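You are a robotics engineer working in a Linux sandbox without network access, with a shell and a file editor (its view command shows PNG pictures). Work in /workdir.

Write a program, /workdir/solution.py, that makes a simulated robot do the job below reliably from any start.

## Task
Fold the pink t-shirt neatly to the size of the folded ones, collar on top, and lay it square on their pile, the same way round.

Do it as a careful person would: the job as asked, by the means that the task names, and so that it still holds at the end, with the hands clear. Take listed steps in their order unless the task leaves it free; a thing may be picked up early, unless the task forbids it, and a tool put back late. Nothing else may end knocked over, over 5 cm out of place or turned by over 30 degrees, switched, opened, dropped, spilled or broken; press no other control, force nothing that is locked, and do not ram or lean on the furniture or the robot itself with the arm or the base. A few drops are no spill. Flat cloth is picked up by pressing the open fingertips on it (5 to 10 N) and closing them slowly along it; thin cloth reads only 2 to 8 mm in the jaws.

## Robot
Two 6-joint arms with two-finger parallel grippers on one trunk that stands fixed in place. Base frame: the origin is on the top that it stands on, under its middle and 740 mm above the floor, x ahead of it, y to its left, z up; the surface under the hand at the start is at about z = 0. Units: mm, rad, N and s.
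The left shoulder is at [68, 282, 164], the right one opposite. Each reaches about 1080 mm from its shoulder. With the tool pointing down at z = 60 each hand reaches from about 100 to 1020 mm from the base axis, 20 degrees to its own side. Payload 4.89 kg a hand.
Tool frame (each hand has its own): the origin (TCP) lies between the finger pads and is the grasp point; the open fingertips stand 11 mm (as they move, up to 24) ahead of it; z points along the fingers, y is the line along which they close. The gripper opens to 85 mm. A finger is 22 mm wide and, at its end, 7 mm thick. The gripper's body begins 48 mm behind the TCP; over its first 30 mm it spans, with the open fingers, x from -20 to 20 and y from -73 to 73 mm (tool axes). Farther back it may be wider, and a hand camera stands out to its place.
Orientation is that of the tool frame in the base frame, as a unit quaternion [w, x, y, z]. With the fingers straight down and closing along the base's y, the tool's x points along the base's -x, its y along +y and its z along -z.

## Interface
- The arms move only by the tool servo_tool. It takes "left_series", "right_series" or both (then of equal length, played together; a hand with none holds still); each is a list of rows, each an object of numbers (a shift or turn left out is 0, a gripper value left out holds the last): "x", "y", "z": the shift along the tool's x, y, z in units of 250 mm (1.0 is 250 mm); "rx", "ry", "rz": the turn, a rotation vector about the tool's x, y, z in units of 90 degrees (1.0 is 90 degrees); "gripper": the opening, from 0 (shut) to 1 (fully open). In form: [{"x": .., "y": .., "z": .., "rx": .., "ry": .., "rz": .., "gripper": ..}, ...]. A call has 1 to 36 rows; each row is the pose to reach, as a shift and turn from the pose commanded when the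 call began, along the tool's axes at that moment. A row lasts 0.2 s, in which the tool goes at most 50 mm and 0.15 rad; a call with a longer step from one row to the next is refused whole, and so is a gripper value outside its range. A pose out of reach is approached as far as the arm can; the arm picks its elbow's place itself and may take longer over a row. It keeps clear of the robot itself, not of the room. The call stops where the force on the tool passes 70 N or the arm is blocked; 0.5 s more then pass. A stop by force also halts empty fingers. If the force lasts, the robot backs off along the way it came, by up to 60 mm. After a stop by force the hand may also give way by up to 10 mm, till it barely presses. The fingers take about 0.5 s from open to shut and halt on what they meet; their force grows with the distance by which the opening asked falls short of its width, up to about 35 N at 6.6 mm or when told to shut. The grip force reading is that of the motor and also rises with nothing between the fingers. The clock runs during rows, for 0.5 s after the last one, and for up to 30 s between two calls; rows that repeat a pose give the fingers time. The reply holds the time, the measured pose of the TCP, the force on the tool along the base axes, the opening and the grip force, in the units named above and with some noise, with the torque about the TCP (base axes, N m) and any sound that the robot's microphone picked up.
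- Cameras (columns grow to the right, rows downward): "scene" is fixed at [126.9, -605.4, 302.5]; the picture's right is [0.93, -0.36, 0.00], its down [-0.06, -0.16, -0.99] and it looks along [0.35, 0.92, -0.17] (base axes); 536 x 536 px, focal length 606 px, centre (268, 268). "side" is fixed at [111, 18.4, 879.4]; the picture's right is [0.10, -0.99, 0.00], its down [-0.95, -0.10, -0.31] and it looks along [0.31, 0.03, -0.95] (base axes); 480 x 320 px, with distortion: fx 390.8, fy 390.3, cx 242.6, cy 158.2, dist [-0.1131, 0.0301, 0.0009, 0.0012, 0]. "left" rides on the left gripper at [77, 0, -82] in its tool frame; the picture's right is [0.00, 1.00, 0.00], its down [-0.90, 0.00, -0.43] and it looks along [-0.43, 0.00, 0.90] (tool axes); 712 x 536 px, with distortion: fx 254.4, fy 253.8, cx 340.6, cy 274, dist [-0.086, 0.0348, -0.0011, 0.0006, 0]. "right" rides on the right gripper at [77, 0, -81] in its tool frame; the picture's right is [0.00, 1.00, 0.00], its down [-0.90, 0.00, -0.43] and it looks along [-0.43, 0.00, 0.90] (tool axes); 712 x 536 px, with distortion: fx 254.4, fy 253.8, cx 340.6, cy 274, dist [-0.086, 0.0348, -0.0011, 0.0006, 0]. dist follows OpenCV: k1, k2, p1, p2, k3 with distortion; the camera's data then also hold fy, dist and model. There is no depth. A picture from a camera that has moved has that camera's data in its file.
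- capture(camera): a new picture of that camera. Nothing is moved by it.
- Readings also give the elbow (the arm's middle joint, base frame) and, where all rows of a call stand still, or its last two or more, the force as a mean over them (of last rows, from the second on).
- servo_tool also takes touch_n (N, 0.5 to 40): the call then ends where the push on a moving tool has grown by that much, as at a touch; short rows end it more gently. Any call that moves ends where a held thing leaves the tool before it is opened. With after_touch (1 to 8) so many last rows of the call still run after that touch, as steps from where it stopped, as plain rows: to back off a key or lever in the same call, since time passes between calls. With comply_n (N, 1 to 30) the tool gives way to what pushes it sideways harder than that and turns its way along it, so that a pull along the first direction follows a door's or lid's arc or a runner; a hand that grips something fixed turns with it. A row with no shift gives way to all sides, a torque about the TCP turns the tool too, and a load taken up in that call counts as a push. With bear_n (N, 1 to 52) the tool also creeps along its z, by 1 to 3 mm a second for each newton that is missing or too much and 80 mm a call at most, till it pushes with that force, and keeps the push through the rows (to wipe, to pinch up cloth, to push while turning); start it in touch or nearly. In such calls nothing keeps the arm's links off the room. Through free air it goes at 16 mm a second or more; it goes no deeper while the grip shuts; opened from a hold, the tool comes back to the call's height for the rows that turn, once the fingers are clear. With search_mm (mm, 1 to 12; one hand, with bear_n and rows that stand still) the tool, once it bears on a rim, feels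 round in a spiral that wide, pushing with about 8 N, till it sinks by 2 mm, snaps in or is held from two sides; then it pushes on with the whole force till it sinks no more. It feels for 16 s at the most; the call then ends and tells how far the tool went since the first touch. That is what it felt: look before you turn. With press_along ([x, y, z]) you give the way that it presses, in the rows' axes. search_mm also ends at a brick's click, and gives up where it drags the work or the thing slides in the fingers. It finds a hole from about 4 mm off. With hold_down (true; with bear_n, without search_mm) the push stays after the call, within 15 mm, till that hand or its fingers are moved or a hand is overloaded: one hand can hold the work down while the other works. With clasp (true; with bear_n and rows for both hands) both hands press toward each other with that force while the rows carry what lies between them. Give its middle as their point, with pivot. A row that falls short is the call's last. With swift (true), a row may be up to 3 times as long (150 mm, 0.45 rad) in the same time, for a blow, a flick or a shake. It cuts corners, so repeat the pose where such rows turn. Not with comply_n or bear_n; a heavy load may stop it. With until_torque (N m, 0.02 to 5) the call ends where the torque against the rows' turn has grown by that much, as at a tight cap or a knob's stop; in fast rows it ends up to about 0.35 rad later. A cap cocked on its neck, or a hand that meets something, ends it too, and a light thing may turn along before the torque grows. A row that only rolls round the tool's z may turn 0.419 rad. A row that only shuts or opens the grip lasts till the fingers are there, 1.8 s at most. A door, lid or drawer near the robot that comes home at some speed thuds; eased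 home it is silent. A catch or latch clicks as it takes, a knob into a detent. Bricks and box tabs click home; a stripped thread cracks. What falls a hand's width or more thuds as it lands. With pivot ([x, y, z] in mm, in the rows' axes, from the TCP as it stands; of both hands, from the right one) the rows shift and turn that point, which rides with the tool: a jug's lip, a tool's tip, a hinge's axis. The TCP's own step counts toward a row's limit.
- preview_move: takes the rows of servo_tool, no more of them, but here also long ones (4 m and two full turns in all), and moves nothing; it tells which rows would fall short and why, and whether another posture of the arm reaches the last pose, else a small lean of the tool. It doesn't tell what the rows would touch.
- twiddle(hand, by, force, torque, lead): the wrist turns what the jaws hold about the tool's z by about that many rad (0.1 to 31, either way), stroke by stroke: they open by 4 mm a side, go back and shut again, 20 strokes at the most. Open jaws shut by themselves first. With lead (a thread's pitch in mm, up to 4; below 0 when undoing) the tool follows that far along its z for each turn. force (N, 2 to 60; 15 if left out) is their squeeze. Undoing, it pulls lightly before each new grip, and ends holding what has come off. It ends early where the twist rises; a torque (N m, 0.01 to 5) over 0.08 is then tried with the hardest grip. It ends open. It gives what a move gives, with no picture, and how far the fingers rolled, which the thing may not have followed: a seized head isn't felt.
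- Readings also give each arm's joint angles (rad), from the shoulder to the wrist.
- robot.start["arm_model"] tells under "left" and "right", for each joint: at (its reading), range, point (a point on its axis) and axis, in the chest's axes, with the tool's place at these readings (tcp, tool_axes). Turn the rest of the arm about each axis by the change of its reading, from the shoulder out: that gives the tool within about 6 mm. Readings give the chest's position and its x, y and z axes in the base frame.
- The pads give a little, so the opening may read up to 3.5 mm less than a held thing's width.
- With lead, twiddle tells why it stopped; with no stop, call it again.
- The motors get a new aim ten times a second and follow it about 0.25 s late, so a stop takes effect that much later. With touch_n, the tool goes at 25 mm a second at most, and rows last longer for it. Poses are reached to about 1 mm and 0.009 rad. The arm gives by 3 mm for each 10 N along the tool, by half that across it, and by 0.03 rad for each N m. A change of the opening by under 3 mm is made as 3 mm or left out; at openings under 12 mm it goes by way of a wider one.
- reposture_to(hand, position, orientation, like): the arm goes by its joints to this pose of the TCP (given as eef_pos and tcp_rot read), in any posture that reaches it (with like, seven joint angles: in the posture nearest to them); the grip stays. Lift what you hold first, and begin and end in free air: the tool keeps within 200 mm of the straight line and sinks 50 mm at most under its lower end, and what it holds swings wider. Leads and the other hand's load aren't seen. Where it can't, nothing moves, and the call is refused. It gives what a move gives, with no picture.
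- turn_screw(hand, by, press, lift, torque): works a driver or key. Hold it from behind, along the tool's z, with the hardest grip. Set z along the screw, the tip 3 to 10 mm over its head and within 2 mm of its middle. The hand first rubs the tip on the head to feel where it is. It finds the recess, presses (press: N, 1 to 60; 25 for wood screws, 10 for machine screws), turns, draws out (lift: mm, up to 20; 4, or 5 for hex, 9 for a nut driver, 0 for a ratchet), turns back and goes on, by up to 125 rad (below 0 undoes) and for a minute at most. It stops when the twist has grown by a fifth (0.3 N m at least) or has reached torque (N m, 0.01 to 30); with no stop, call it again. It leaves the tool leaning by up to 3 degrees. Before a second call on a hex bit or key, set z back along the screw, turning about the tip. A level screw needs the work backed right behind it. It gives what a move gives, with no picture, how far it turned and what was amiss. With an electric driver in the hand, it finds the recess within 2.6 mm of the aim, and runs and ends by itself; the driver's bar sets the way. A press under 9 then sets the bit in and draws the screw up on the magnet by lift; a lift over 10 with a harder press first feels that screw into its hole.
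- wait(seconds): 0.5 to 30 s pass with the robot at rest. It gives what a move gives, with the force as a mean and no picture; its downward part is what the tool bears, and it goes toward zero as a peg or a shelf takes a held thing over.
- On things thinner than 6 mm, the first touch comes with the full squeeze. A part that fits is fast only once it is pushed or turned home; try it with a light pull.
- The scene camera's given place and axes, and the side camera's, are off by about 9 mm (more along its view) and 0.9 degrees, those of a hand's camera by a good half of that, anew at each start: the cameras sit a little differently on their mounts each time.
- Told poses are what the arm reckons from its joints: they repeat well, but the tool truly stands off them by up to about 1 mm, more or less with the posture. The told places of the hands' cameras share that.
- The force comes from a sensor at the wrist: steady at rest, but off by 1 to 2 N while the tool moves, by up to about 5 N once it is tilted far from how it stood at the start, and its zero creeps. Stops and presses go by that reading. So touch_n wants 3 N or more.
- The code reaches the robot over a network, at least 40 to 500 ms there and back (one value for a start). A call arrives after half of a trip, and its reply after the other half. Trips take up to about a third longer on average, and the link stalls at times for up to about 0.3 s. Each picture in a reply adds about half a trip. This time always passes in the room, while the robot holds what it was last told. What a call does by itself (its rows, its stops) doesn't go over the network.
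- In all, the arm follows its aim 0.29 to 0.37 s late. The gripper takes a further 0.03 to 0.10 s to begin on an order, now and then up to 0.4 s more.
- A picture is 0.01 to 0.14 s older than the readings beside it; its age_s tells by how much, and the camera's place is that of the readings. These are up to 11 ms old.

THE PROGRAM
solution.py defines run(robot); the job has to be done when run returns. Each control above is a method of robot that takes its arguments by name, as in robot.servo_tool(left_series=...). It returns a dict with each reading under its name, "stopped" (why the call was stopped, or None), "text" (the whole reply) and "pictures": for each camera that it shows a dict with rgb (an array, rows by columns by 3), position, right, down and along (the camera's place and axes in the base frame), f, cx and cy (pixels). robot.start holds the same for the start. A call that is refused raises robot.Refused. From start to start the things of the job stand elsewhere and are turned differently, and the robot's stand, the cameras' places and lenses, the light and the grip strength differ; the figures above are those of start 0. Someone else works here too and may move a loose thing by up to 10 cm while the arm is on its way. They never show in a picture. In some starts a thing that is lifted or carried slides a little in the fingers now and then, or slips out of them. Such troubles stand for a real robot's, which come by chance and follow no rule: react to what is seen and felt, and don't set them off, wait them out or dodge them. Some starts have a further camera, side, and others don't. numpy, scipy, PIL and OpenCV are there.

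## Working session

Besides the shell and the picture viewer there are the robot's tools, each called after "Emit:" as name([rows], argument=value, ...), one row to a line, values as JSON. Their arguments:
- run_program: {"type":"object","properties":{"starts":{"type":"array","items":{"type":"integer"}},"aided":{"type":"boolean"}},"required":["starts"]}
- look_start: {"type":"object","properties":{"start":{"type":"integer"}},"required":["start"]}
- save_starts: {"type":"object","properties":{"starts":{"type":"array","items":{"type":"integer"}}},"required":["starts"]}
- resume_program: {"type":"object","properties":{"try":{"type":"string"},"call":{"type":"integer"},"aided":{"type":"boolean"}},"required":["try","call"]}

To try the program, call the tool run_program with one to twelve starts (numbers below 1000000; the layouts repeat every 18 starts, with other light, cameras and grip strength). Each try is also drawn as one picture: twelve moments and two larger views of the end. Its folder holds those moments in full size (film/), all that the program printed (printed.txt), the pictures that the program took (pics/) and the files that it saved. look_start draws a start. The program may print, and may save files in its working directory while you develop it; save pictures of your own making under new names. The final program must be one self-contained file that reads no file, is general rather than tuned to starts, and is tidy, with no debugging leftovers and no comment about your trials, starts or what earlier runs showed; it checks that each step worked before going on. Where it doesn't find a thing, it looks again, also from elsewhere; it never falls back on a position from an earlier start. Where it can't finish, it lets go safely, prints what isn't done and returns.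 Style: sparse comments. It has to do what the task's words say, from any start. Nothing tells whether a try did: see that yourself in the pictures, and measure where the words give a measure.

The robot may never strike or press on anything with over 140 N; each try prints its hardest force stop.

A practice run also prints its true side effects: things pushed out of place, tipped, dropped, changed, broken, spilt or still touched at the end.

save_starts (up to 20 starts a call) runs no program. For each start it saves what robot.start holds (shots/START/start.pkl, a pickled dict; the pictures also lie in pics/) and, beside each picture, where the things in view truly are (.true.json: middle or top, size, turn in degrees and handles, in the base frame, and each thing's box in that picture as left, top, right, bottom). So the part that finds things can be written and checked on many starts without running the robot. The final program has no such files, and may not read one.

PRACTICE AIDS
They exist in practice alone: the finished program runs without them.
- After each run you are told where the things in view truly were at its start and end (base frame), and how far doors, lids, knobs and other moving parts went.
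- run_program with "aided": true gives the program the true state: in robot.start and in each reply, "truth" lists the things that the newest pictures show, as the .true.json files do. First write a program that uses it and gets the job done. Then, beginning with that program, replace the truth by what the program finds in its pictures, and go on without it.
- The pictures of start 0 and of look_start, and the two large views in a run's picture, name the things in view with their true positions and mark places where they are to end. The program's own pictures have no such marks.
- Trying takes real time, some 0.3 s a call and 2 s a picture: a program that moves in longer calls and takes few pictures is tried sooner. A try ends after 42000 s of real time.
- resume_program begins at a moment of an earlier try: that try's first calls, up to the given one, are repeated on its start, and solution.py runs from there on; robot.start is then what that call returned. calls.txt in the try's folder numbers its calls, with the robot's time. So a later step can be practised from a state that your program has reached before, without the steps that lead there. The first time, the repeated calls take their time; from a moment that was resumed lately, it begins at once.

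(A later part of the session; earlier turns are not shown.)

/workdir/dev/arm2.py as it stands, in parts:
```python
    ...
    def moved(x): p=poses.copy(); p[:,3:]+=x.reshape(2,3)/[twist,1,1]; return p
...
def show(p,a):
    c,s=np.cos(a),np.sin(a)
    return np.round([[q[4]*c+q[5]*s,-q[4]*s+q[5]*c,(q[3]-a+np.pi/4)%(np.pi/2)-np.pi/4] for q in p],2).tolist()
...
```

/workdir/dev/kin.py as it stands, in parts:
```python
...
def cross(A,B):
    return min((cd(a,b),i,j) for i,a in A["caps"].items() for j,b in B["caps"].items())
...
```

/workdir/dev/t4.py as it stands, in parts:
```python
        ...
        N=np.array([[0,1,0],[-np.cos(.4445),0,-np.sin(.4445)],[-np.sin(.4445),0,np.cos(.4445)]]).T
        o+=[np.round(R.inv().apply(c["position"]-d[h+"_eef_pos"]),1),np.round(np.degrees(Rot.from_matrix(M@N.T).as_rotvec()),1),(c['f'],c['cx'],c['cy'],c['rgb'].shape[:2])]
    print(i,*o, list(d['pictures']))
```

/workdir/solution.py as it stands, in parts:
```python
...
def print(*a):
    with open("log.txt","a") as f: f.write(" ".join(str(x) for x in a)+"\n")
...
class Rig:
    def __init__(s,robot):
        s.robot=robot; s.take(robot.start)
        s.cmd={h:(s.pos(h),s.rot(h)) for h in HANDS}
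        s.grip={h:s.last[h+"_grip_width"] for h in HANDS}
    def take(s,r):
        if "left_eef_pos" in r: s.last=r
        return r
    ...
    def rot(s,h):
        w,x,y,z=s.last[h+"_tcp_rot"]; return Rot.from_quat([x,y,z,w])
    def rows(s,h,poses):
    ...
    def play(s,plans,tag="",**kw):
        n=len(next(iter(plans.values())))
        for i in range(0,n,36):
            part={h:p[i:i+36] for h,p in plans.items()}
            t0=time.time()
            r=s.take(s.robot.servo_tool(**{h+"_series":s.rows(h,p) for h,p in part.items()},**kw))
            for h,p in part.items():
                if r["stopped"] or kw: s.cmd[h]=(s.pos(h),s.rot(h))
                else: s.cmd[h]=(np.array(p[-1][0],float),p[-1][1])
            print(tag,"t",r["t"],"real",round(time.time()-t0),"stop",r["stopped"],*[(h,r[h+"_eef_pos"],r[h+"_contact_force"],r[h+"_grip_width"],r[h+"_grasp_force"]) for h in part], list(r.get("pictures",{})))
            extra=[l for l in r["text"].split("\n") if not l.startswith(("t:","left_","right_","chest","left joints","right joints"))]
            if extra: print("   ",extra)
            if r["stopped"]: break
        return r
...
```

View /workdir/view/a.png

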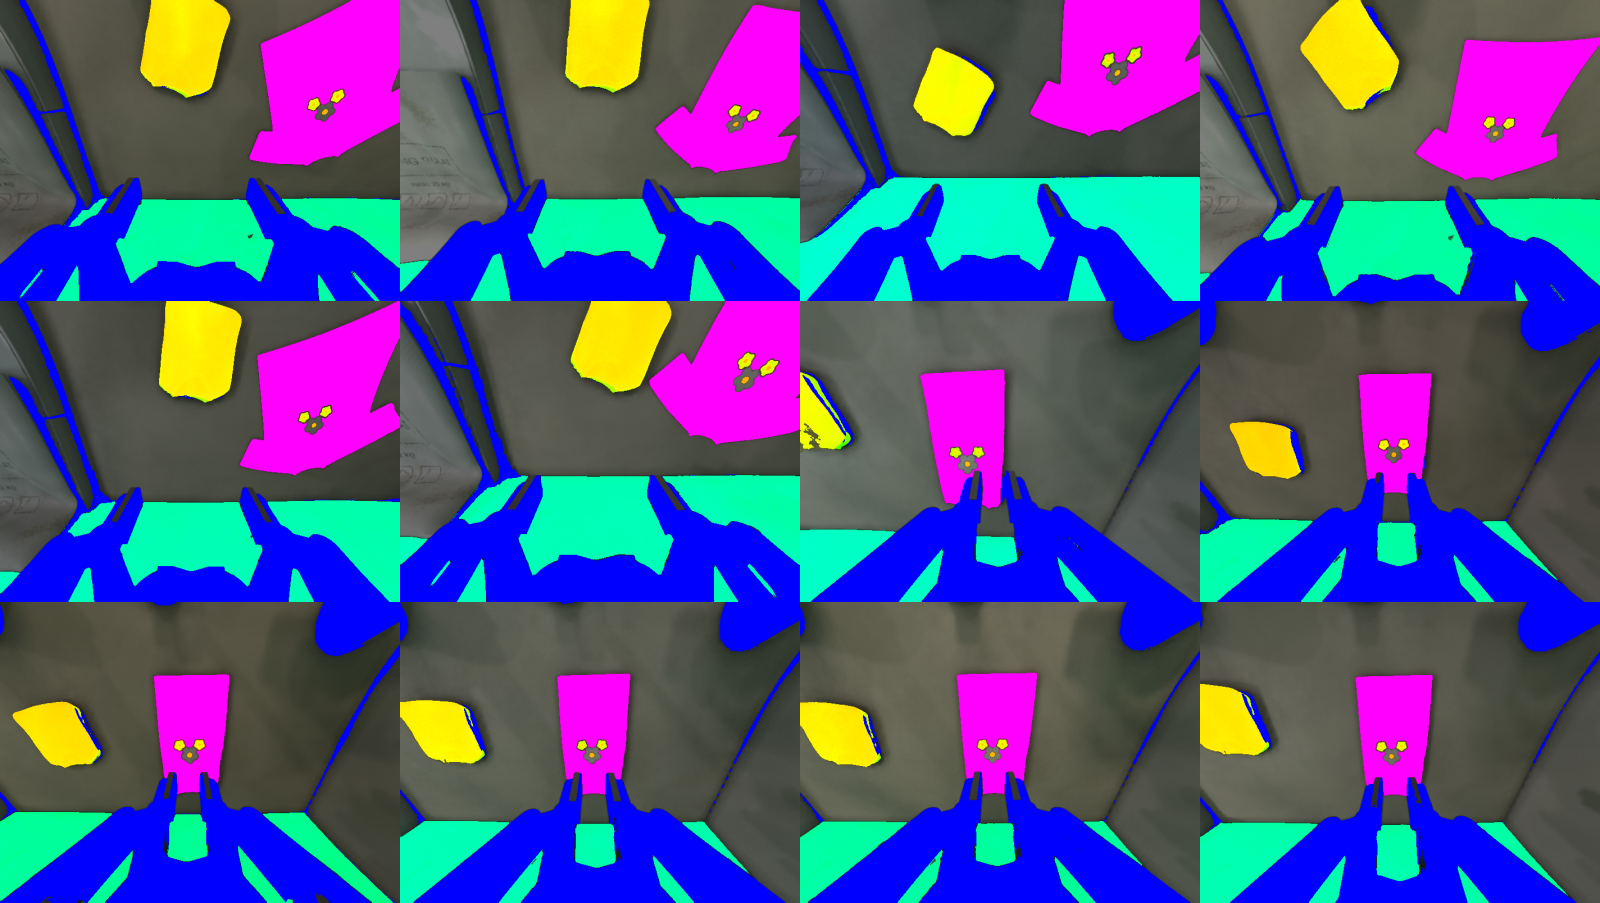

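```bash
cd /workdir/dev && cat > core.py <<'E'
"""Fold the pink t-shirt and lay it on the pile of folded ones.

Both hands pinch the shirt along one fold line, lift it and lay it down in a zigzag, which
turns both sides under. They pinch that strip across its middle, so that it hangs doubled,
and lay it on the pile, collar end first.

A pose is [x, y, z, yaw, lean_x, lean_y]: the fingertips, the turn about the fingers and the
way the hand leans. A pair is the left pose and the right one. Units: mm, rad, N.
"""
import cv2
import numpy as np
from scipy.ndimage import binary_fill_holes, map_coordinates
from scipy.optimize import least_squares, minimize
from scipy.spatial import cKDTree
from scipy.spatial.distance import cdist
from scipy.spatial.transform import Rotation

HANDS = ("left", "right")
UP = np.array([0.0, 0.0, 1.0])
DOWN = Rotation.from_quat([0, 1, 0, 0])
QUARTER = np.pi / 2
TIP = 24            # fingertips ahead of the TCP
CAMERA_OUT = 77     # hand camera beside the TCP
WIDE_OPEN = 85
PARK = np.array([450.0, 270, 380, 0, 0, 0])
P = dict(inset=8, h_collar=162, h_hem=162, lift_u=100, end_u=21, end_z=15, shift_v=0)


class Trouble(Exception):
    """A step did not work."""


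class Frame:
    """A place on the table: u runs along the heading, v to its left."""

    def __init__(self, origin, heading):
        self.origin, self.heading = np.array(origin, float), heading
        c, s = np.cos(heading), np.sin(heading)
        self.axes = np.array([[c, s], [-s, c]])

    def world(self, points):
        return self.origin + np.asarray(points) @ self.axes

    def local(self, points):
        return (points - self.origin) @ self.axes.T

    def pose(self, u, v, z, turn=0.0, lean=(0, 0)):
        return np.r_[self.world([u, v]), z, self.heading + turn, lean @ self.axes]


def rotation(pose):
    swing = Rotation.from_rotvec([-pose[5], pose[4], 0])
    return swing * Rotation.from_euler("z", pose[3]) * DOWN


def backed(pair, distance):
    """The pair drawn back along its fingers."""
    return np.array([p - distance * np.r_[rotation(p).apply(UP), 0, 0, 0] for p in pair])


def resample(keys, step, ease=True):
    """Pairs along the path through the keys, at most a step apart."""
    keys = np.array(keys, float)
    legs = np.diff(keys, axis=0)
    turns = np.linalg.norm(legs[..., 3:], axis=2)
    lengths = np.maximum(np.linalg.norm(legs[..., :3], axis=2) + TIP * turns, 7.5 * step * turns)
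    ends = np.r_[0, np.cumsum(lengths.max(axis=1) + 1e-6)]
    count = max(2, int(np.ceil(ends[-1] / step * (1.5 if ease else 1))))
    t = np.arange(1, count + 1) / count
    if ease:
        t = t * t * (3 - 2 * t)
    columns = [np.interp(t * ends[-1], ends, c) for c in keys.reshape(len(keys), -1).T]
    return np.array(columns).T.reshape(count, 2, 6)


# ---------------------------------------------------------------- room for the arms

def balls(*rods):
    """Rows of x, y, z, radius that fill rods given as (from, to, radius, count)."""
    return np.vstack([np.c_[a + np.outer(np.arange(n) / (n - 1), np.subtract(b, a)), np.full(n, r)]
                      for a, b, r, n in rods])


FINGERS = balls(([0, 0, 12], [0, 0, -40], 14, 3))
GRIPPER = balls(([0, -40, -60], [0, 40, -60], 20, 5), ([77, 0, -82], [60, 0, -100], 22, 2),
                ([-35, 0, -125], [-35, 0, -145], 22, 2), ([0, 0, -95], [0, 0, -262], 40, 7))
TRUNK = balls(([0, 0, 10], [0, 0, 80], 48, 3), ([0, 0, 108], [72, 0, 108], 24, 5),
              ([25, 0, 120], [-80, 0, 570], 15, 16))


def arm_balls(side, pose):
    """The inner, middle and outer links at a pose, and how far it is beyond the joints' ranges."""
    base = np.array([60.0, 420 * side, 164])
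    axes = rotation(pose).as_matrix()
    tcp = pose[:3] - TIP * axes[:, 2]
    wrist = tcp - 242 * axes[:, 2]
    dx, dy, _ = wrist - base
    radius = np.hypot(dx, dy)
    pan = np.arctan2(dy, dx) + side * np.arcsin(134 / max(radius, 135))
    ahead = np.array([np.cos(pan), np.sin(pan), 0])
    inward = side * np.array([ahead[1], -ahead[0], 0])
    link = side * np.cross(inward, axes[:, 2])
    link /= np.linalg.norm(link)
    bend = wrist - 100 * link
    out, up = (bend - base) @ ahead, bend[2] - base[2]
    span = np.hypot(out, up)
    chord = np.clip(span, 100, 816)
    lift = np.arctan2(up, out) + np.arccos((425 ** 2 + chord ** 2 - 392 ** 2) / (850 * chord))
    elbow = base + 425 * (np.cos(lift) * ahead + np.sin(lift) * UP)
    hand = np.vstack([GRIPPER, FINGERS])
    hand[:, :3] = tcp + hand[:, :3] @ axes.T
    inner = balls((base - 150 * UP, base + 20 * UP, 62, 7),
                  (base + 38 * inward, base + 158 * inward, 60, 6),
                  (base + 138 * inward, elbow + 138 * inward, 50, 14))
    middle = balls((elbow + 27 * inward, elbow + 147 * inward, 55, 4),
                   (elbow + 7 * inward, bend - 127 * inward, 38, 12))
    outer = np.vstack([balls((bend - 147 * inward, bend, 40, 5),
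                             (bend - 10 * link, wrist + 10 * link, 40, 4)), hand])
    beyond = max(span - 795, 150 - span, 160 - radius, 300 * (abs(pan - pose[3]) - 2.9))
    return inner, middle, outer, beyond


def gap(a, b):
    return (cdist(a[:, :3], b[:, :3]) - a[:, 3, None] - b[:, 3]).min()


def crowding(pair, wall, floor=0, margin=36):
    """By how much a pair lacks the room that it should have, item by item."""
    arms = [arm_balls(side, pose) for side, pose in zip((1, -1), pair)]
    moving = [np.vstack(arm[1:3]) for arm in arms]
    lacks = [20 - gap(*moving)]
    for (inner, _, outer, beyond), links, other in zip(arms, moving, arms[::-1]):
        body = outer[:-len(FINGERS)]
        lacks += [beyond, margin - gap(outer, inner), margin - gap(links, other[0]),
                  20 - gap(links, TRUNK), floor + 10 - (body[:, 2] - body[:, 3]).min(),
                  (links[:, 0] + links[:, 3]).max() + 25 - wall,
                  (links[:, 1] + links[:, 3]).max() - 490]
    return np.maximum(lacks, 0)


def leaned(pair, wall, floor=0, margin=36):
    """The pair with the least lean and twist that give it room."""
    def changed(x):
        return pair + np.c_[np.zeros((2, 3)), x.reshape(2, 3) / [3, 1, 1]]

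    def cost(x):
        return x @ x + 0.02 * np.sum(crowding(changed(x), wall, floor, margin) ** 2)

    if not crowding(pair, wall, floor, margin).any():
        return pair
    fits = [minimize(cost, np.array(guess * 2, float), method="BFGS",
                     options=dict(maxiter=40, gtol=1e-2, eps=1e-3))
            for guess in ([0, 0, 0], [0, 0.5, 0.5], [0, 0.3, 0.9])]
    return changed(min(fits, key=lambda fit: fit.fun).x)


# ---------------------------------------------------------------- moving

class Rig:
    def __init__(self, robot):
        self.robot, self.reply = robot, robot.start
        self.yaws = np.zeros(2)
        self.wall = np.inf

    def tool(self, hand):
        w, x, y, z = self.reply[hand + "_tcp_rot"]
        return np.array(self.reply[hand + "_eef_pos"], float), Rotation.from_quat([x, y, z, w])

    def here(self):
        pair = []
        for hand, last_yaw in zip(HANDS, self.yaws):
            tcp, turn = self.tool(hand)
            back = -turn.apply(UP)
            lean = back[:2] / np.sinc(np.arccos(min(back[2], 1)) / np.pi)
            twist = (turn * rotation([0, 0, 0, last_yaw, *lean]).inv()).as_rotvec() @ back
            pair.append([*(tcp - TIP * back), last_yaw + twist, *lean])
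        return np.array(pair)

    def widths(self):
        return np.array([self.reply[hand + "_grip_width"] for hand in HANDS])

    def series(self, pairs, openings=None, hands=HANDS):
        series = {}
        for hand in hands:
            tcp, turn = self.tool(hand)
            rows = series[hand + "_series"] = []
            for i, pose in enumerate(pair[HANDS.index(hand)] for pair in pairs):
                goal = rotation(pose)
                shift = turn.inv().apply(pose[:3] - TIP * goal.apply(UP) - tcp) / 250
                spin = (turn.inv() * goal).as_rotvec() / QUARTER
                rows.append(dict(zip(("x", "y", "z", "rx", "ry", "rz"), map(float, [*shift, *spin]))))
                if openings is not None:
                    rows[-1]["gripper"] = float(np.broadcast_to(openings, len(pairs))[i] / WIDE_OPEN)
        return series

    def play(self, pairs, openings=None, hands=HANDS, **options):
        self.reply = self.robot.servo_tool(**self.series(pairs, openings, hands), **options)
        self.yaws = self.here()[:, 3] if self.reply["stopped"] else np.array(pairs[-1])[:, 3]
        if self.reply["stopped"]:
            raise Trouble(f"a move was stopped ({self.reply['stopped']})")
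        if not options and np.abs(self.here() - pairs[-1])[:, :3].max() > 10:
            raise Trouble("a hand fell short of its place")

    def follow(self, keys, step=42, opening=None, rest=0):
        pairs = list(resample([self.here(), *keys], step))
        pairs += [pairs[-1]] * rest
        for i in range(0, len(pairs), 36):
            self.play(pairs[i:i + 36], opening)

    def lack(self, keys):
        return max(crowding(pair, self.wall).max() for pair in resample(keys, 40, ease=False))

    def reaches(self, keys):
        """Whether the robot finds the path from here through the keys in reach."""
        pairs = resample([self.here(), *keys], 40, ease=False)
        picks = np.linspace(0, len(pairs) - 1, min(36, len(pairs))).round().astype(int)
        return "fall short" not in self.robot.preview_move(**self.series(pairs[picks]))["text"]

    def travel(self, goal, opening=None):
        """Take the empty hands to a pair by a way that has room."""
        here, goal = self.here(), np.array(goal, float)
        allowed = 8 + max(crowding(here, self.wall).max(), crowding(goal, self.wall).max())
        open_air = np.array([PARK, [450, -200, 380, (here[1, 3] + goal[1, 3]) / 2, 0, 0]])
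        for via in ([], [[goal[0], here[1]]], [[here[0], goal[1]]], [open_air],
                    [[PARK, here[1]], open_air, [PARK, goal[1]]]):
            if self.lack([here, *via, goal]) <= allowed and self.reaches([*via, goal]):
                return self.follow([*via, goal], opening=opening, rest=1)
        raise Trouble("there is no clear way for the hands")

    def pinch(self, opening):
        """Press the open fingertips on the cloth and close them slowly along it."""
        hands = HANDS
        for force in (7, 9, 10):
            self.play([self.here()] * 4, opening, hands, bear_n=force)
            closing = [*np.linspace(opening, 8, 7)[1:], 0, 0]
            self.play([backed(self.here(), 0.2 * i) for i in range(1, 9)], closing, hands, bear_n=force)
            hands = [hand for hand, width in zip(HANDS, self.widths()) if width < 1.5]
            if not hands:
                return
            raised = [backed(self.here(), d)[i] if hand in hands else self.here()[i]
                      for d in (5,) for i, hand in enumerate(HANDS)]
            self.play([raised] * 2, 0, hands)
            self.play([raised] * 3, opening, hands)
        raise Trouble("the fingers get no hold of the shirt")

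    def carry(self, keys, step, rest=0):
        self.follow(keys, step, 0, rest)
        if self.widths().min() < 1.5:
            raise Trouble("the shirt slipped out of the fingers")

    def let_go(self):
        here = self.here()
        self.play([backed(here, d) for d in (0.5, 1, 2, 4, 12, 30, 60, 90)], 20)


# ---------------------------------------------------------------- seeing

def hue_mask(view, hue, spread):
    return (np.abs((view.hue - hue + 180) % 360 - 180) < spread) & view.coloured


def pink(view):
    return hue_mask(view, 325, 35)


def biggest(mask):
    """The largest patch of a mask with its holes filled, and its border as columns and rows."""
    contours, _ = cv2.findContours(mask.astype(np.uint8), cv2.RETR_EXTERNAL, cv2.CHAIN_APPROX_NONE)
    patch = np.zeros(mask.shape, np.uint8)
    if not contours:
        return patch, np.zeros((0, 2), int)
    border = max(contours, key=cv2.contourArea)
    return cv2.drawContours(patch, [border], 0, 1, cv2.FILLED), border[:, 0]


def grown(mask, pixels):
    return cv2.dilate(mask.astype(np.uint8), np.ones((2 * pixels + 1,) * 2, np.uint8)) > 0


class Camera:
    """What is learnt about the right hand's camera: its colour cast and how it sits on its mount."""

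    def __init__(self):
        self.grey = None
        self.mount = np.zeros(6)


class View:
    def __init__(self, picture, camera):
        self.picture, self.camera = picture, camera
        rgb = cv2.GaussianBlur(picture["rgb"].astype(np.float32) / 255, (3, 3), 0)
        if camera.grey is None:
            pale = (rgb.min(axis=2) > 0.65 * rgb.max(axis=2)) & (rgb.max(axis=2) > 0.3)
            camera.grey = np.median(rgb[pale], axis=0)
        self.hue, tint, light = cv2.split(cv2.cvtColor(rgb / camera.grey, cv2.COLOR_RGB2HSV))
        self.coloured = (tint > 0.27) & (light > 0.3)
        _, parts = cv2.connectedComponents(((light < 0.45) & ~self.coloured).astype(np.uint8))
        self.clear = ~grown(np.isin(parts, parts[-1][parts[-1] > 0]), 9)
        self.clear[[0, 1, -2, -1]] = self.clear[:, [0, 1, -2, -1]] = False
        self.lens = np.array([[picture["f"], 0, picture["cx"]],
                              [0, picture.get("fy", picture["f"]), picture["cy"]], [0, 0, 1]])
        self.distortion = np.array(picture.get("dist", np.zeros(5)), float)

    def place(self):
        axes = np.array([self.picture[k] for k in ("right", "down", "along")], float).T
        mount = self.camera.mount
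        turn = Rotation.from_rotvec(mount[3:] / 500).as_matrix()
        return self.picture["position"] + axes @ mount[:3], axes @ turn

    def to_table(self, pixels, z):
        position, axes = self.place()
        flat = cv2.undistortPoints(pixels.astype(float)[:, None], self.lens, self.distortion)[:, 0]
        rays = np.c_[flat, np.ones(len(flat))] @ axes.T
        return position[:2] + rays[:, :2] * (z - position[2]) / np.minimum(rays[:, 2:], -0.05)

    def sample(self, image, points, z):
        """The values that an image of this view has at points of a level plane."""
        position, axes = self.place()
        rays = (points - position[:2]) @ axes[:2] + (z - position[2]) * axes[2]
        x, y = np.moveaxis(rays[..., :2] / np.maximum(rays[..., 2:], 1), -1, 0)
        k1, k2, p1, p2, k3 = self.distortion
        r = x * x + y * y
        scale = 1 + r * (k1 + r * (k2 + r * k3))
        column = self.lens[0, 0] * (x * scale + 2 * p1 * x * y + p2 * (r + 2 * x * x)) + self.lens[0, 2]
        row = self.lens[1, 1] * (y * scale + 2 * p2 * x * y + p1 * (r + 2 * y * y)) + self.lens[1, 2]
        return map_coordinates(image.astype(np.float32), [row, column], order=1)

    def edge(self, mask):
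        """The pixels round a thing where nothing hides it."""
        _, border = biggest(mask)
        return border[self.clear[border[:, 1], border[:, 0]]]


def edge_misfit(views, colour):
    """A function of a height: how far each view's outline lies from the others', in pixels."""
    edges, fields = [], []
    for view in views:
        patch, _ = biggest(colour(view))
        outside, inside = (cv2.distanceTransform(m, cv2.DIST_L2, 5) for m in (1 - patch, patch))
        fields.append(np.where(patch, 1 - inside, outside))
        edges.append(view.edge(patch)[::4])

    def misfit(z):
        errors = [np.zeros(1)]
        for view, edge in zip(views, edges):
            for other, field in zip(views, fields):
                if other is not view and len(edge):
                    points = view.to_table(edge, z)
                    errors.append(other.sample(field, points, z) * other.sample(other.clear, points, z))
        return np.concatenate(errors)

    return misfit


def calibrate(views):
    """Correct the camera's mount so that the views agree on the flat shirt. True if they then do."""
    camera, misfit = views[0].camera, edge_misfit(views, pink)

    def errors(mount):
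        camera.mount = mount
        return np.r_[misfit(3), mount / 4]

    fit = least_squares(errors, np.full(6, 0.1), loss="soft_l1", diff_step=1e-2, max_nfev=40)
    if np.percentile(np.abs(errors(fit.x)), 85) < 1.5 and np.abs(fit.x).max() < 20:
        return True
    camera.mount = np.zeros(6)
    return False


CELL = 1.5
GRID = np.stack(np.meshgrid(np.arange(-50, 900, CELL), np.arange(-750, 600, CELL)), axis=-1)


def top_view(views, colour, z):
    """The cells of the grid that most views show in a colour, and those that any view shows."""
    seen = [view.sample(view.clear, GRID, z) for view in views]
    votes = sum(s * view.sample(binary_fill_holes(colour(view)), GRID, z) for s, view in zip(seen, views))
    return votes > 0.52 * sum(seen) + 1e-3, sum(seen) > 0.5


class Garment:
    """An outline on the table, in a frame that runs from its straight end to its collar."""

    def __init__(self, points, colour, z):
        self.colour, self.z = colour, z
        tree, middle = cKDTree(points), cv2.moments(points.astype(np.float32))
        self.area = middle["m00"]
        centre = np.array([middle["m10"], middle["m01"]]) / self.area

        def lopsided(heading):
            frame = Frame(centre, heading)
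            return np.mean(tree.query(frame.world(frame.local(points[::3]) * [1, -1]))[0])

        heading = min(np.radians(np.arange(-90, 90, 2)), key=lopsided)
        heading = min(heading + np.radians(np.arange(-2, 2, 0.1)), key=lopsided)
        u = Frame(centre, heading).local(points)[:, 0]
        if np.sum(u > u.max() - 10) > np.sum(u < u.min() + 10):
            heading, u = heading - np.copysign(np.pi, heading), -u
        end = np.median(u[u < u.min() + 6])
        self.frame = Frame(Frame(centre, heading).world([end, 0]), heading)
        self.outline = self.frame.local(points)
        self.length = u.max() - end
        self.width = np.ptp(self.outline[:, 1])

    def points(self):
        return self.frame.world(self.outline)

    def sides(self, u):
        """Where its right and left edges are, that far along it."""
        v = self.outline[np.abs(self.outline[:, 0] - u) < 8, 1]
        return v.min(), v.max()

    def track(self, view):
        """The frame that fits the part of its outline in a view, or None if none does."""
        edge = view.edge(self.colour(view))[::3]
        if len(edge) < 30:
            return None
        points, tree = view.to_table(edge, self.z), cKDTree(self.outline)

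        def frame(x):
            return Frame(self.frame.origin + x[:2], self.frame.heading + x[2] / 100)

        def errors(x):
            return tree.query(frame(x).local(points))[0]

        for shift in (np.zeros(2), points.mean(axis=0) - self.points().mean(axis=0)):
            fit = least_squares(errors, np.r_[shift, 0] + 0.5, loss="soft_l1", diff_step=0.05)
            if np.percentile(errors(fit.x), 75) < 4:
                return frame(fit.x)
        return None


def whole(mask, seen, colour, z):
    """The largest patch of a top view as a garment, if all of it was seen."""
    patch, border = biggest(mask)
    if patch.sum() * CELL ** 2 < 100 ** 2 or np.sum(grown(patch, 2) & ~seen) > 60:
        return None
    return Garment(GRID[border[:, 1], border[:, 0]], colour, z)


def find_shirt(views, z):
    return whole(*top_view(views, pink, z), pink, z)


def find_wall(views, shirt):
    """How far ahead the plain table top reaches."""
    coloured, seen = top_view(views, lambda view: view.coloured & ~pink(view), 0)
    lane = np.abs(GRID[:, 0, 1]) < 200
    plain = (seen & ~coloured)[lane].sum(axis=0) > 0.5 * seen[lane].sum(axis=0)
    ahead = GRID[0, :, 0]
    return ahead[~plain & (ahead > shirt.points()[:, 0].max())].min(initial=ahead[-1])


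def spot_pile(views, wall):
    """Roughly where the pile is, and the colour of its top shirt."""
    mask, _ = top_view(views, lambda view: view.coloured & ~pink(view), 30)
    mask &= ~top_view(views, pink, 30)[0] & (GRID[..., 0] < wall - 60) & (GRID[..., 0] > 80)
    patch, _ = biggest(cv2.erode(mask.astype(np.uint8), np.ones((31, 31), np.uint8)))
    if patch.sum() * CELL ** 2 < 70 ** 2:
        return None
    cells = GRID[patch > 0]
    view = max(views, key=lambda v: v.sample(v.clear & v.coloured, cells, 30).sum())
    hue = np.median(view.sample(view.hue, cells, 30))
    return cells.mean(axis=0), lambda v: hue_mask(v, hue, 14)


def find_pile(views, colour):
    misfit = edge_misfit(views, colour)
    z = min(np.arange(5, 130, 1.0), key=lambda height: np.minimum(np.abs(misfit(height)), 6).mean())
    return whole(*top_view(views, colour, z), colour, z)


# ---------------------------------------------------------------- the job

class Job:
    def __init__(self, robot):
        self.robot, self.rig, self.camera = robot, Rig(robot), Camera()
        self.pile = None

    def snap(self):
        return View(self.robot.capture(camera="right")["pictures"]["right"], self.camera)

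    def look(self, x, y, z, yaw):
        """A view with the right camera over a spot, and the left hand out of the way."""
        pair = np.array([PARK, Frame([x, y], yaw).pose(CAMERA_OUT, 0, z)])
        self.rig.travel(leaned(pair, self.rig.wall), WIDE_OPEN)
        return self.snap()

    def survey(self):
        """Find the spread shirt, the far end of the table and the pile."""
        for dy, z in ((0, 450), (-80, 480), (60, 420)):
            views = [self.look(500, 30 + dy, z - 30, 2.7), self.look(380, dy - 20, z, QUARTER),
                     self.look(270, dy - 80, z, 0)]
            shirt = calibrate(views) and find_shirt(views, 3)
            if shirt:
                self.rig.wall = find_wall(views, shirt)
                if self.measure_pile(views):
                    return shirt
        raise Trouble("the shirt or the pile is not to be seen")

    def measure_pile(self, views):
        spotted = spot_pile(views, self.rig.wall)
        if spotted:
            (x, y), colour = spotted
            x = np.clip(x, 340, self.rig.wall - 180)
            self.pile = find_pile([self.look(x - 30, y + 70, 260, 0), self.look(x + 40, y - 50, 260, QUARTER)], colour)
        return spotted and self.pile

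    def take_hold(self, garment, pair, opening):
        """Pinch a garment at a pair of poses, unless it has been moved."""
        self.rig.travel(backed(pair, 80), opening)
        self.rig.follow([pair], 35)
        now = garment.track(self.snap())
        if now is None or np.abs(now.world(garment.outline) - garment.points()).max() > 9:
            self.rig.follow([backed(pair, 80)])
            return False
        self.rig.pinch(opening)
        return True

    def side_fold_plan(self, shirt):
        """Where to pinch the spread shirt, and the legs of the zigzag."""
        rig, line = self.rig, P["inset"] - self.pile.width / 2
        grips = np.array([shirt.length - 47, 25])
        taut = grips + [1, -1]
        hang = shirt.width / 2 - line + 6
        crest = np.array([P["h_collar"], P["h_hem"]])
        y = max(60, self.pile.points()[:, 1].max() + 130)
        strip = Frame([min(195, rig.wall - shirt.length - 40), y], 0)
        plans = []
        for turns in ([0, 0], [0, np.pi]):
            def pair(frame, v, z, lean=0.0, u=taut):
                v, z = np.broadcast_to(v, 2), np.broadcast_to(z, 2)
                return np.array([frame.pose(u[i], v[i], z[i], turns[i], (0, lean)) for i in (0, 1)])

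            hold = pair(shirt.frame, line, 6, u=grips)
            legs = [[pair(shirt.frame, line + 7, 40), pair(shirt.frame, line + 69, 200), pair(strip, -70, hang)],
                    [pair(strip, -55, hang - 30), pair(strip, crest - 40, crest)],
                    [pair(strip, crest - 80, crest), pair(strip, -72, 14, -0.4)]]
            plans.append((rig.lack([backed(hold, 80), hold, *sum(legs, [])]), hold, legs))
        lack, hold, legs = min(plans, key=lambda plan: plan[0])
        self.note = [plan[0] for plan in plans]
        if lack > 20:
            raise Trouble("there is no room to fold the shirt")
        return hold, legs

    def fold_sides(self, shirt):
        hold, (lift, out, back) = self.side_fold_plan(shirt)
        if not self.take_hold(shirt, hold, 36):
            return False
        self.rig.carry(lift, 45)
        self.rig.carry(out, 40, rest=2)
        self.rig.carry(back, 35)
        self.rig.let_go()
        return True

    def across(self, frame, u, z, v=0):
        """The hands side by side across a garment, their cameras outward."""
        return np.array([frame.pose(u, v + 72, z, -QUARTER), frame.pose(u, v - 72, z, QUARTER)])

    def laying_plan(self, first):
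        """The pairs at which the doubled strip hangs over the pile's collar end and lies on it."""
        pile, rig = self.pile, self.rig
        top = pile.z + 10
        for margin in (36, 42, 50):
            hang = leaned(self.across(pile.frame, pile.length + 10, top + 210, P["shift_v"]), rig.wall, 0, margin)
            end = leaned(self.across(pile.frame, P["end_u"], top + P["end_z"], P["shift_v"]), rig.wall, top + 22, margin)
            start = hang + (self.across(pile.frame, pile.length, top + 164) - self.across(pile.frame, pile.length + 10, top + 210))
            keys = [hang, start, end, backed(end, 90)]
            self.note = margin, rig.lack(keys), np.round(keys, 2)
            if rig.lack(keys) < 15 and rig.reaches([*first, *keys]):
                return keys[:3]
        raise Trouble("the hands cannot reach the pile")

    def stack(self, strip):
        rig, frame = self.rig, strip.frame
        u = min(strip.length - self.pile.length - 3, strip.length / 2)
        v = np.mean(strip.sides(u))
        hold = self.across(frame, u, 10, v)
        lift = [self.across(frame, u + 10, 50, v), self.across(frame, u + P["lift_u"], 250, v)]
        rig.travel(backed(hold, 80), 40)
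        hang, start, end = self.laying_plan(lift)
        if not self.take_hold(strip, hold, 40):
            return False
        rig.carry(lift, 40)
        for _ in range(4):
            rig.carry([hang], 45, rest=2)
            now = self.pile.track(self.snap())
            if now is None or np.abs(now.world(self.pile.outline) - self.pile.points()).max() < 9:
                break
            self.pile.frame = now
            hang, start, end = self.laying_plan([])
        rig.carry([start, end], 35)
        rig.let_go()
        return True

    def do(self):
        shirt = self.survey()
        while not self.fold_sides(shirt):
            shirt = self.survey()
        strip = find_shirt([self.look(390, 10, 330, QUARTER)], 12)
        self.stack(strip)
        x, y = self.pile.points().mean(axis=0)
        return find_shirt([self.look(max(x, 370), y - 20, 300, QUARTER)], self.pile.z + 30)


def run(robot):
    try:
        Job(robot).do()
    except Trouble as trouble:
        print("Not done:", trouble)
E
cat > dbg.py <<'E'


# ================= dev only
import time as _time, traceback as _tb
def log(*a):
    with open("log.txt","a") as f: f.write(" ".join(str(x) for x in a)+"\n")
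class Spy:
    def __init__(s,r): s._r=r; s.start=r.start; s.Refused=r.Refused; s.n=0
    def __getattr__(s,name):
        fn=getattr(s._r,name)
        def call(**kw):
            t0=_time.time(); r=fn(**kw); s.n+=1
            if name=="preview_move":
                if "fall short" in r["text"]: log(s.n,"preview",r["text"][:300])
            elif name=="capture": log(s.n,"capture",kw["camera"])
            else:
                log(s.n,name,len(kw.get("left_series",kw.get("right_series",[]))),kw.get("bear_n",""),"t",r["t"],"real",round(_time.time()-t0),r["stopped"] or "",*[(np.round(r[h+"_eef_pos"]).astype(int).tolist(),np.round(r[h+"_contact_force"]).astype(int).tolist(),r[h+"_grip_width"],round(r[h+"_grasp_force"])) for h in HANDS])
                extra=[l for l in r["text"].split("\n") if l.strip() and not l.startswith(("t:","left_","right_","chest"))]
                if extra: log("     ",extra)
            return r
        return call
def desc(g):
    if not g: return None
    return dict(o=g.frame.origin.round(1).tolist(),mid=g.frame.world([g.length/2,0]).round(1).tolist(),deg=round(float(np.degrees(g.frame.heading)),1),L=round(float(g.length),1),W=round(float(g.width),1),z=float(g.z))
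def wrap(obj,name,show):
    fn=getattr(obj,name) if not isinstance(obj,dict) else obj[name]
    def w(*a,**k):
        t0=_time.time(); r=fn(*a,**k); log("#",name,show(r,*a),f"{_time.time()-t0:.1f}s"); return r
    if isinstance(obj,dict): obj[name]=w
    else: setattr(obj,name,w)
G=globals()
wrap(G,"calibrate",lambda r,v:(r,v[0].camera.mount.round(1).tolist()))
wrap(G,"find_shirt",lambda r,*a:(desc(r),r and [(u,*np.round(r.sides(u)).tolist()) for u in (20,100,170,250,340) if u<r.length-10]))
wrap(G,"find_pile",lambda r,*a:desc(r))
wrap(G,"find_wall",lambda r,*a:r)
wrap(Garment,"track",lambda r,g,v:r and ((r.origin-g.frame.origin).round(1).tolist(),round(float(np.degrees(r.heading-g.frame.heading)),1)))
wrap(Job,"side_fold_plan",lambda r,j,*a:np.round(j.note).tolist())
wrap(Job,"laying_plan",lambda r,j,*a:(j.note[0],round(j.note[1]),np.round(r[0][:,3:],2).tolist(),np.round(r[2][:,3:],2).tolist()))
_run=run
def run(robot):
    try: dev(Spy(robot))
    except Exception: log(_tb.format_exc()); print(_tb.format_exc()[-300:])
E
cat > x1.py <<'E'
def dev(robot):
    j=Job(robot); shirt=j.survey()
    hold,legs=j.side_fold_plan(shirt)
    j.rig.travel(backed(hold,80),36)
    log("sidefold reach",j.rig.reaches([hold,*sum(legs,[]),backed(legs[-1][-1],90)]))
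    j.rig.follow([backed(hold,6)],35); shirt.track(j.snap()); j.rig.follow([backed(hold,80)])
    f=Frame([195,60],0); j.rig.travel(j.across(f,290,250),5)
    hang,start,end=j.laying_plan([])
    j.rig.follow([hang],45,rest=2); j.pile.track(j.snap())
    j.rig.follow([start,end],35); j.rig.let_go()
    x,y=j.pile.points().mean(axis=0); j.look(max(x,370),y-20,300,QUARTER)
E
cat core.py dbg.py x1.py > ../solution.py; cd ..; python -c "import solution"
```

```text
(no output)
```

Emit:
run_program(starts=[9,11,13,15,3,4])

```text
start 9: the program ran to its end; ended at 58 s after 32 calls; force stops 0; side effects: none; picture: runs/007_start9/film.png
truly, at the start (base frame, mm): pink t-shirt middle [278.0, 34.0, 2.0], its own corners (two of the hem, then the upper outer ends) [[52.0, 150.0, 2.0], [99.0, -147.0, 2.0], [414.0, -178.0, 3.0], [341.0, 277.0, 3.0]], the middle of its top edge [456.0, 62.0, 2.0], 100% lying open; folded t-shirt middle [365.0, -399.0, 30.0], turned -120.0 degrees; folded t-shirt middle [361.0, -405.0, 10.0], turned -123.0 degrees
truly, at the end (base frame, mm): pink t-shirt middle [278.0, 34.0, 2.0], its own corners (two of the hem, then the upper outer ends) [[52.0, 150.0, 2.0], [99.0, -147.0, 2.0], [414.0, -178.0, 3.0], [341.0, 277.0, 3.0]], the middle of its top edge [456.0, 62.0, 2.0], 100% lying open; folded t-shirt middle [365.0, -399.0, 30.0], turned -120.0 degrees; folded t-shirt middle [361.0, -405.0, 10.0], turned -123.0 degrees

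start 11: the program ran to its end; ended at 60 s after 31 calls; force stops 0; side effects: none; picture: runs/007_start11/film.png
truly, at the start (base frame, mm): pink t-shirt middle [449.0, 14.0, 2.0], its own corners (two of the hem, then the upper outer ends) [[251.0, 174.0, 2.0], [237.0, -127.0, 2.0], [539.0, -221.0, 3.0], [560.0, 239.0, 3.0]], the middle of its top edge [629.0, 6.0, 2.0], 100% lying open
truly, at the end (base frame, mm): pink t-shirt middle [449.0, 14.0, 2.0], its own corners (two of the hem, then the upper outer ends) [[251.0, 174.0, 2.0], [237.0, -127.0, 2.0], [539.0, -221.0, 3.0], [560.0, 239.0, 3.0]], the middle of its top edge [629.0, 6.0, 2.0], 100% lying open; folded t-shirt middle [285.0, -391.0, 30.0], turned -56.0 degrees; folded t-shirt middle [290.0, -396.0, 10.0], turned -58.0 degrees

start 13: the program ran to its end; ended at 59 s after 32 calls; force stops 0; side effects: none; picture: runs/007_start13/film.png
truly, at the start (base frame, mm): pink t-shirt middle [315.0, 98.0, 2.0], its own corners (two of the hem, then the upper outer ends) [[162.0, 300.0, 2.0], [77.0, 11.0, 2.0], [347.0, -152.0, 3.0], [477.0, 290.0, 3.0]], the middle of its top edge [488.0, 47.0, 2.0], 100% lying open
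truly, at the end (base frame, mm): pink t-shirt middle [315.0, 98.0, 2.0], its own corners (two of the hem, then the upper outer ends) [[162.0, 300.0, 2.0], [77.0, 11.0, 2.0], [347.0, -152.0, 3.0], [477.0, 290.0, 3.0]], the middle of its top edge [488.0, 47.0, 2.0], 100% lying open; folded t-shirt middle [258.0, -242.0, 30.0], turned -112.0 degrees; folded t-shirt middle [258.0, -251.0, 10.0], turned -114.0 degrees

start 15: the program ran to its end; ended at 62 s after 31 calls; force stops 0; side effects: none; picture: runs/007_start15/film.png
truly, at the start (base frame, mm): pink t-shirt middle [347.0, 38.0, 2.0], its own corners (two of the hem, then the upper outer ends) [[141.0, 188.0, 2.0], [142.0, -113.0, 2.0], [448.0, -192.0, 3.0], [447.0, 268.0, 3.0]], the middle of its top edge [527.0, 39.0, 2.0], 100% lying open; folded t-shirt middle [310.0, -401.0, 30.0], turned -90.0 degrees
truly, at the end (base frame, mm): pink t-shirt middle [347.0, 38.0, 2.0], its own corners (two of the hem, then the upper outer ends) [[141.0, 188.0, 2.0], [142.0, -113.0, 2.0], [448.0, -192.0, 3.0], [447.0, 268.0, 3.0]], the middle of its top edge [527.0, 39.0, 2.0], 100% lying open; folded t-shirt middle [310.0, -401.0, 30.0], turned -90.0 degrees; folded t-shirt middle [316.0, -407.0, 10.0], turned -92.0 degrees

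start 3: the program ran to its end; ended at 56 s after 31 calls; force stops 0; side effects: none; picture: runs/007_start3/film.png
truly, at the start (base frame, mm): pink t-shirt middle [465.0, 20.0, 2.0], its own corners (two of the hem, then the upper outer ends) [[225.0, 103.0, 2.0], [315.0, -184.0, 2.0], [630.0, -169.0, 3.0], [493.0, 270.0, 3.0]], the middle of its top edge [638.0, 74.0, 2.0], 100% lying open; folded t-shirt middle [426.0, -355.0, 30.0], turned -108.0 degrees; folded t-shirt middle [426.0, -364.0, 10.0], turned -110.0 degrees
truly, at the end (base frame, mm): pink t-shirt middle [465.0, 20.0, 2.0], its own corners (two of the hem, then the upper outer ends) [[225.0, 103.0, 2.0], [315.0, -184.0, 2.0], [630.0, -169.0, 3.0], [493.0, 270.0, 3.0]], the middle of its top edge [638.0, 74.0, 2.0], 100% lying open; folded t-shirt middle [426.0, -355.0, 30.0], turned -108.0 degrees; folded t-shirt middle [426.0, -364.0, 10.0], turned -110.0 degrees

start 4: the program ran to its end; ended at 48 s after 28 calls; force stops 0; side effects: none; picture: runs/007_start4/film.png
truly, at the start (base frame, mm): pink t-shirt middle [426.0, 107.0, 2.0], its own corners (two of the hem, then the upper outer ends) [[197.0, 218.0, 2.0], [251.0, -78.0, 2.0], [566.0, -101.0, 3.0], [483.0, 351.0, 3.0]], the middle of its top edge [603.0, 139.0, 2.0], 100% lying open; folded t-shirt middle [196.0, -200.0, 30.0], turned -53.0 degrees; folded t-shirt middle [203.0, -206.0, 10.0], turned -56.0 degrees
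truly, at the end (base frame, mm): pink t-shirt middle [426.0, 107.0, 2.0], its own corners (two of the hem, then the upper outer ends) [[197.0, 218.0, 2.0], [251.0, -78.0, 2.0], [566.0, -101.0, 3.0], [483.0, 351.0, 3.0]], the middle of its top edge [603.0, 139.0, 2.0], 100% lying open; folded t-shirt middle [196.0, -200.0, 30.0], turned -53.0 degrees; folded t-shirt middle [203.0, -206.0, 10.0], turned -56.0 degrees
n.py", line 486, in look
    self.rig.travel(leaned(pair, self.rig.wall), WIDE_OPEN)
    ~~~~~~~~~~~~~~~^^^^^^^^^^^^^^^^^^^^^^^^^^^^^^^^^^^^^^^^
  File "solution.py", line 228, in travel
    raise Trouble("there is no clear way for the hands")
<run_path>.Trouble: there is no clear way for the hands
```

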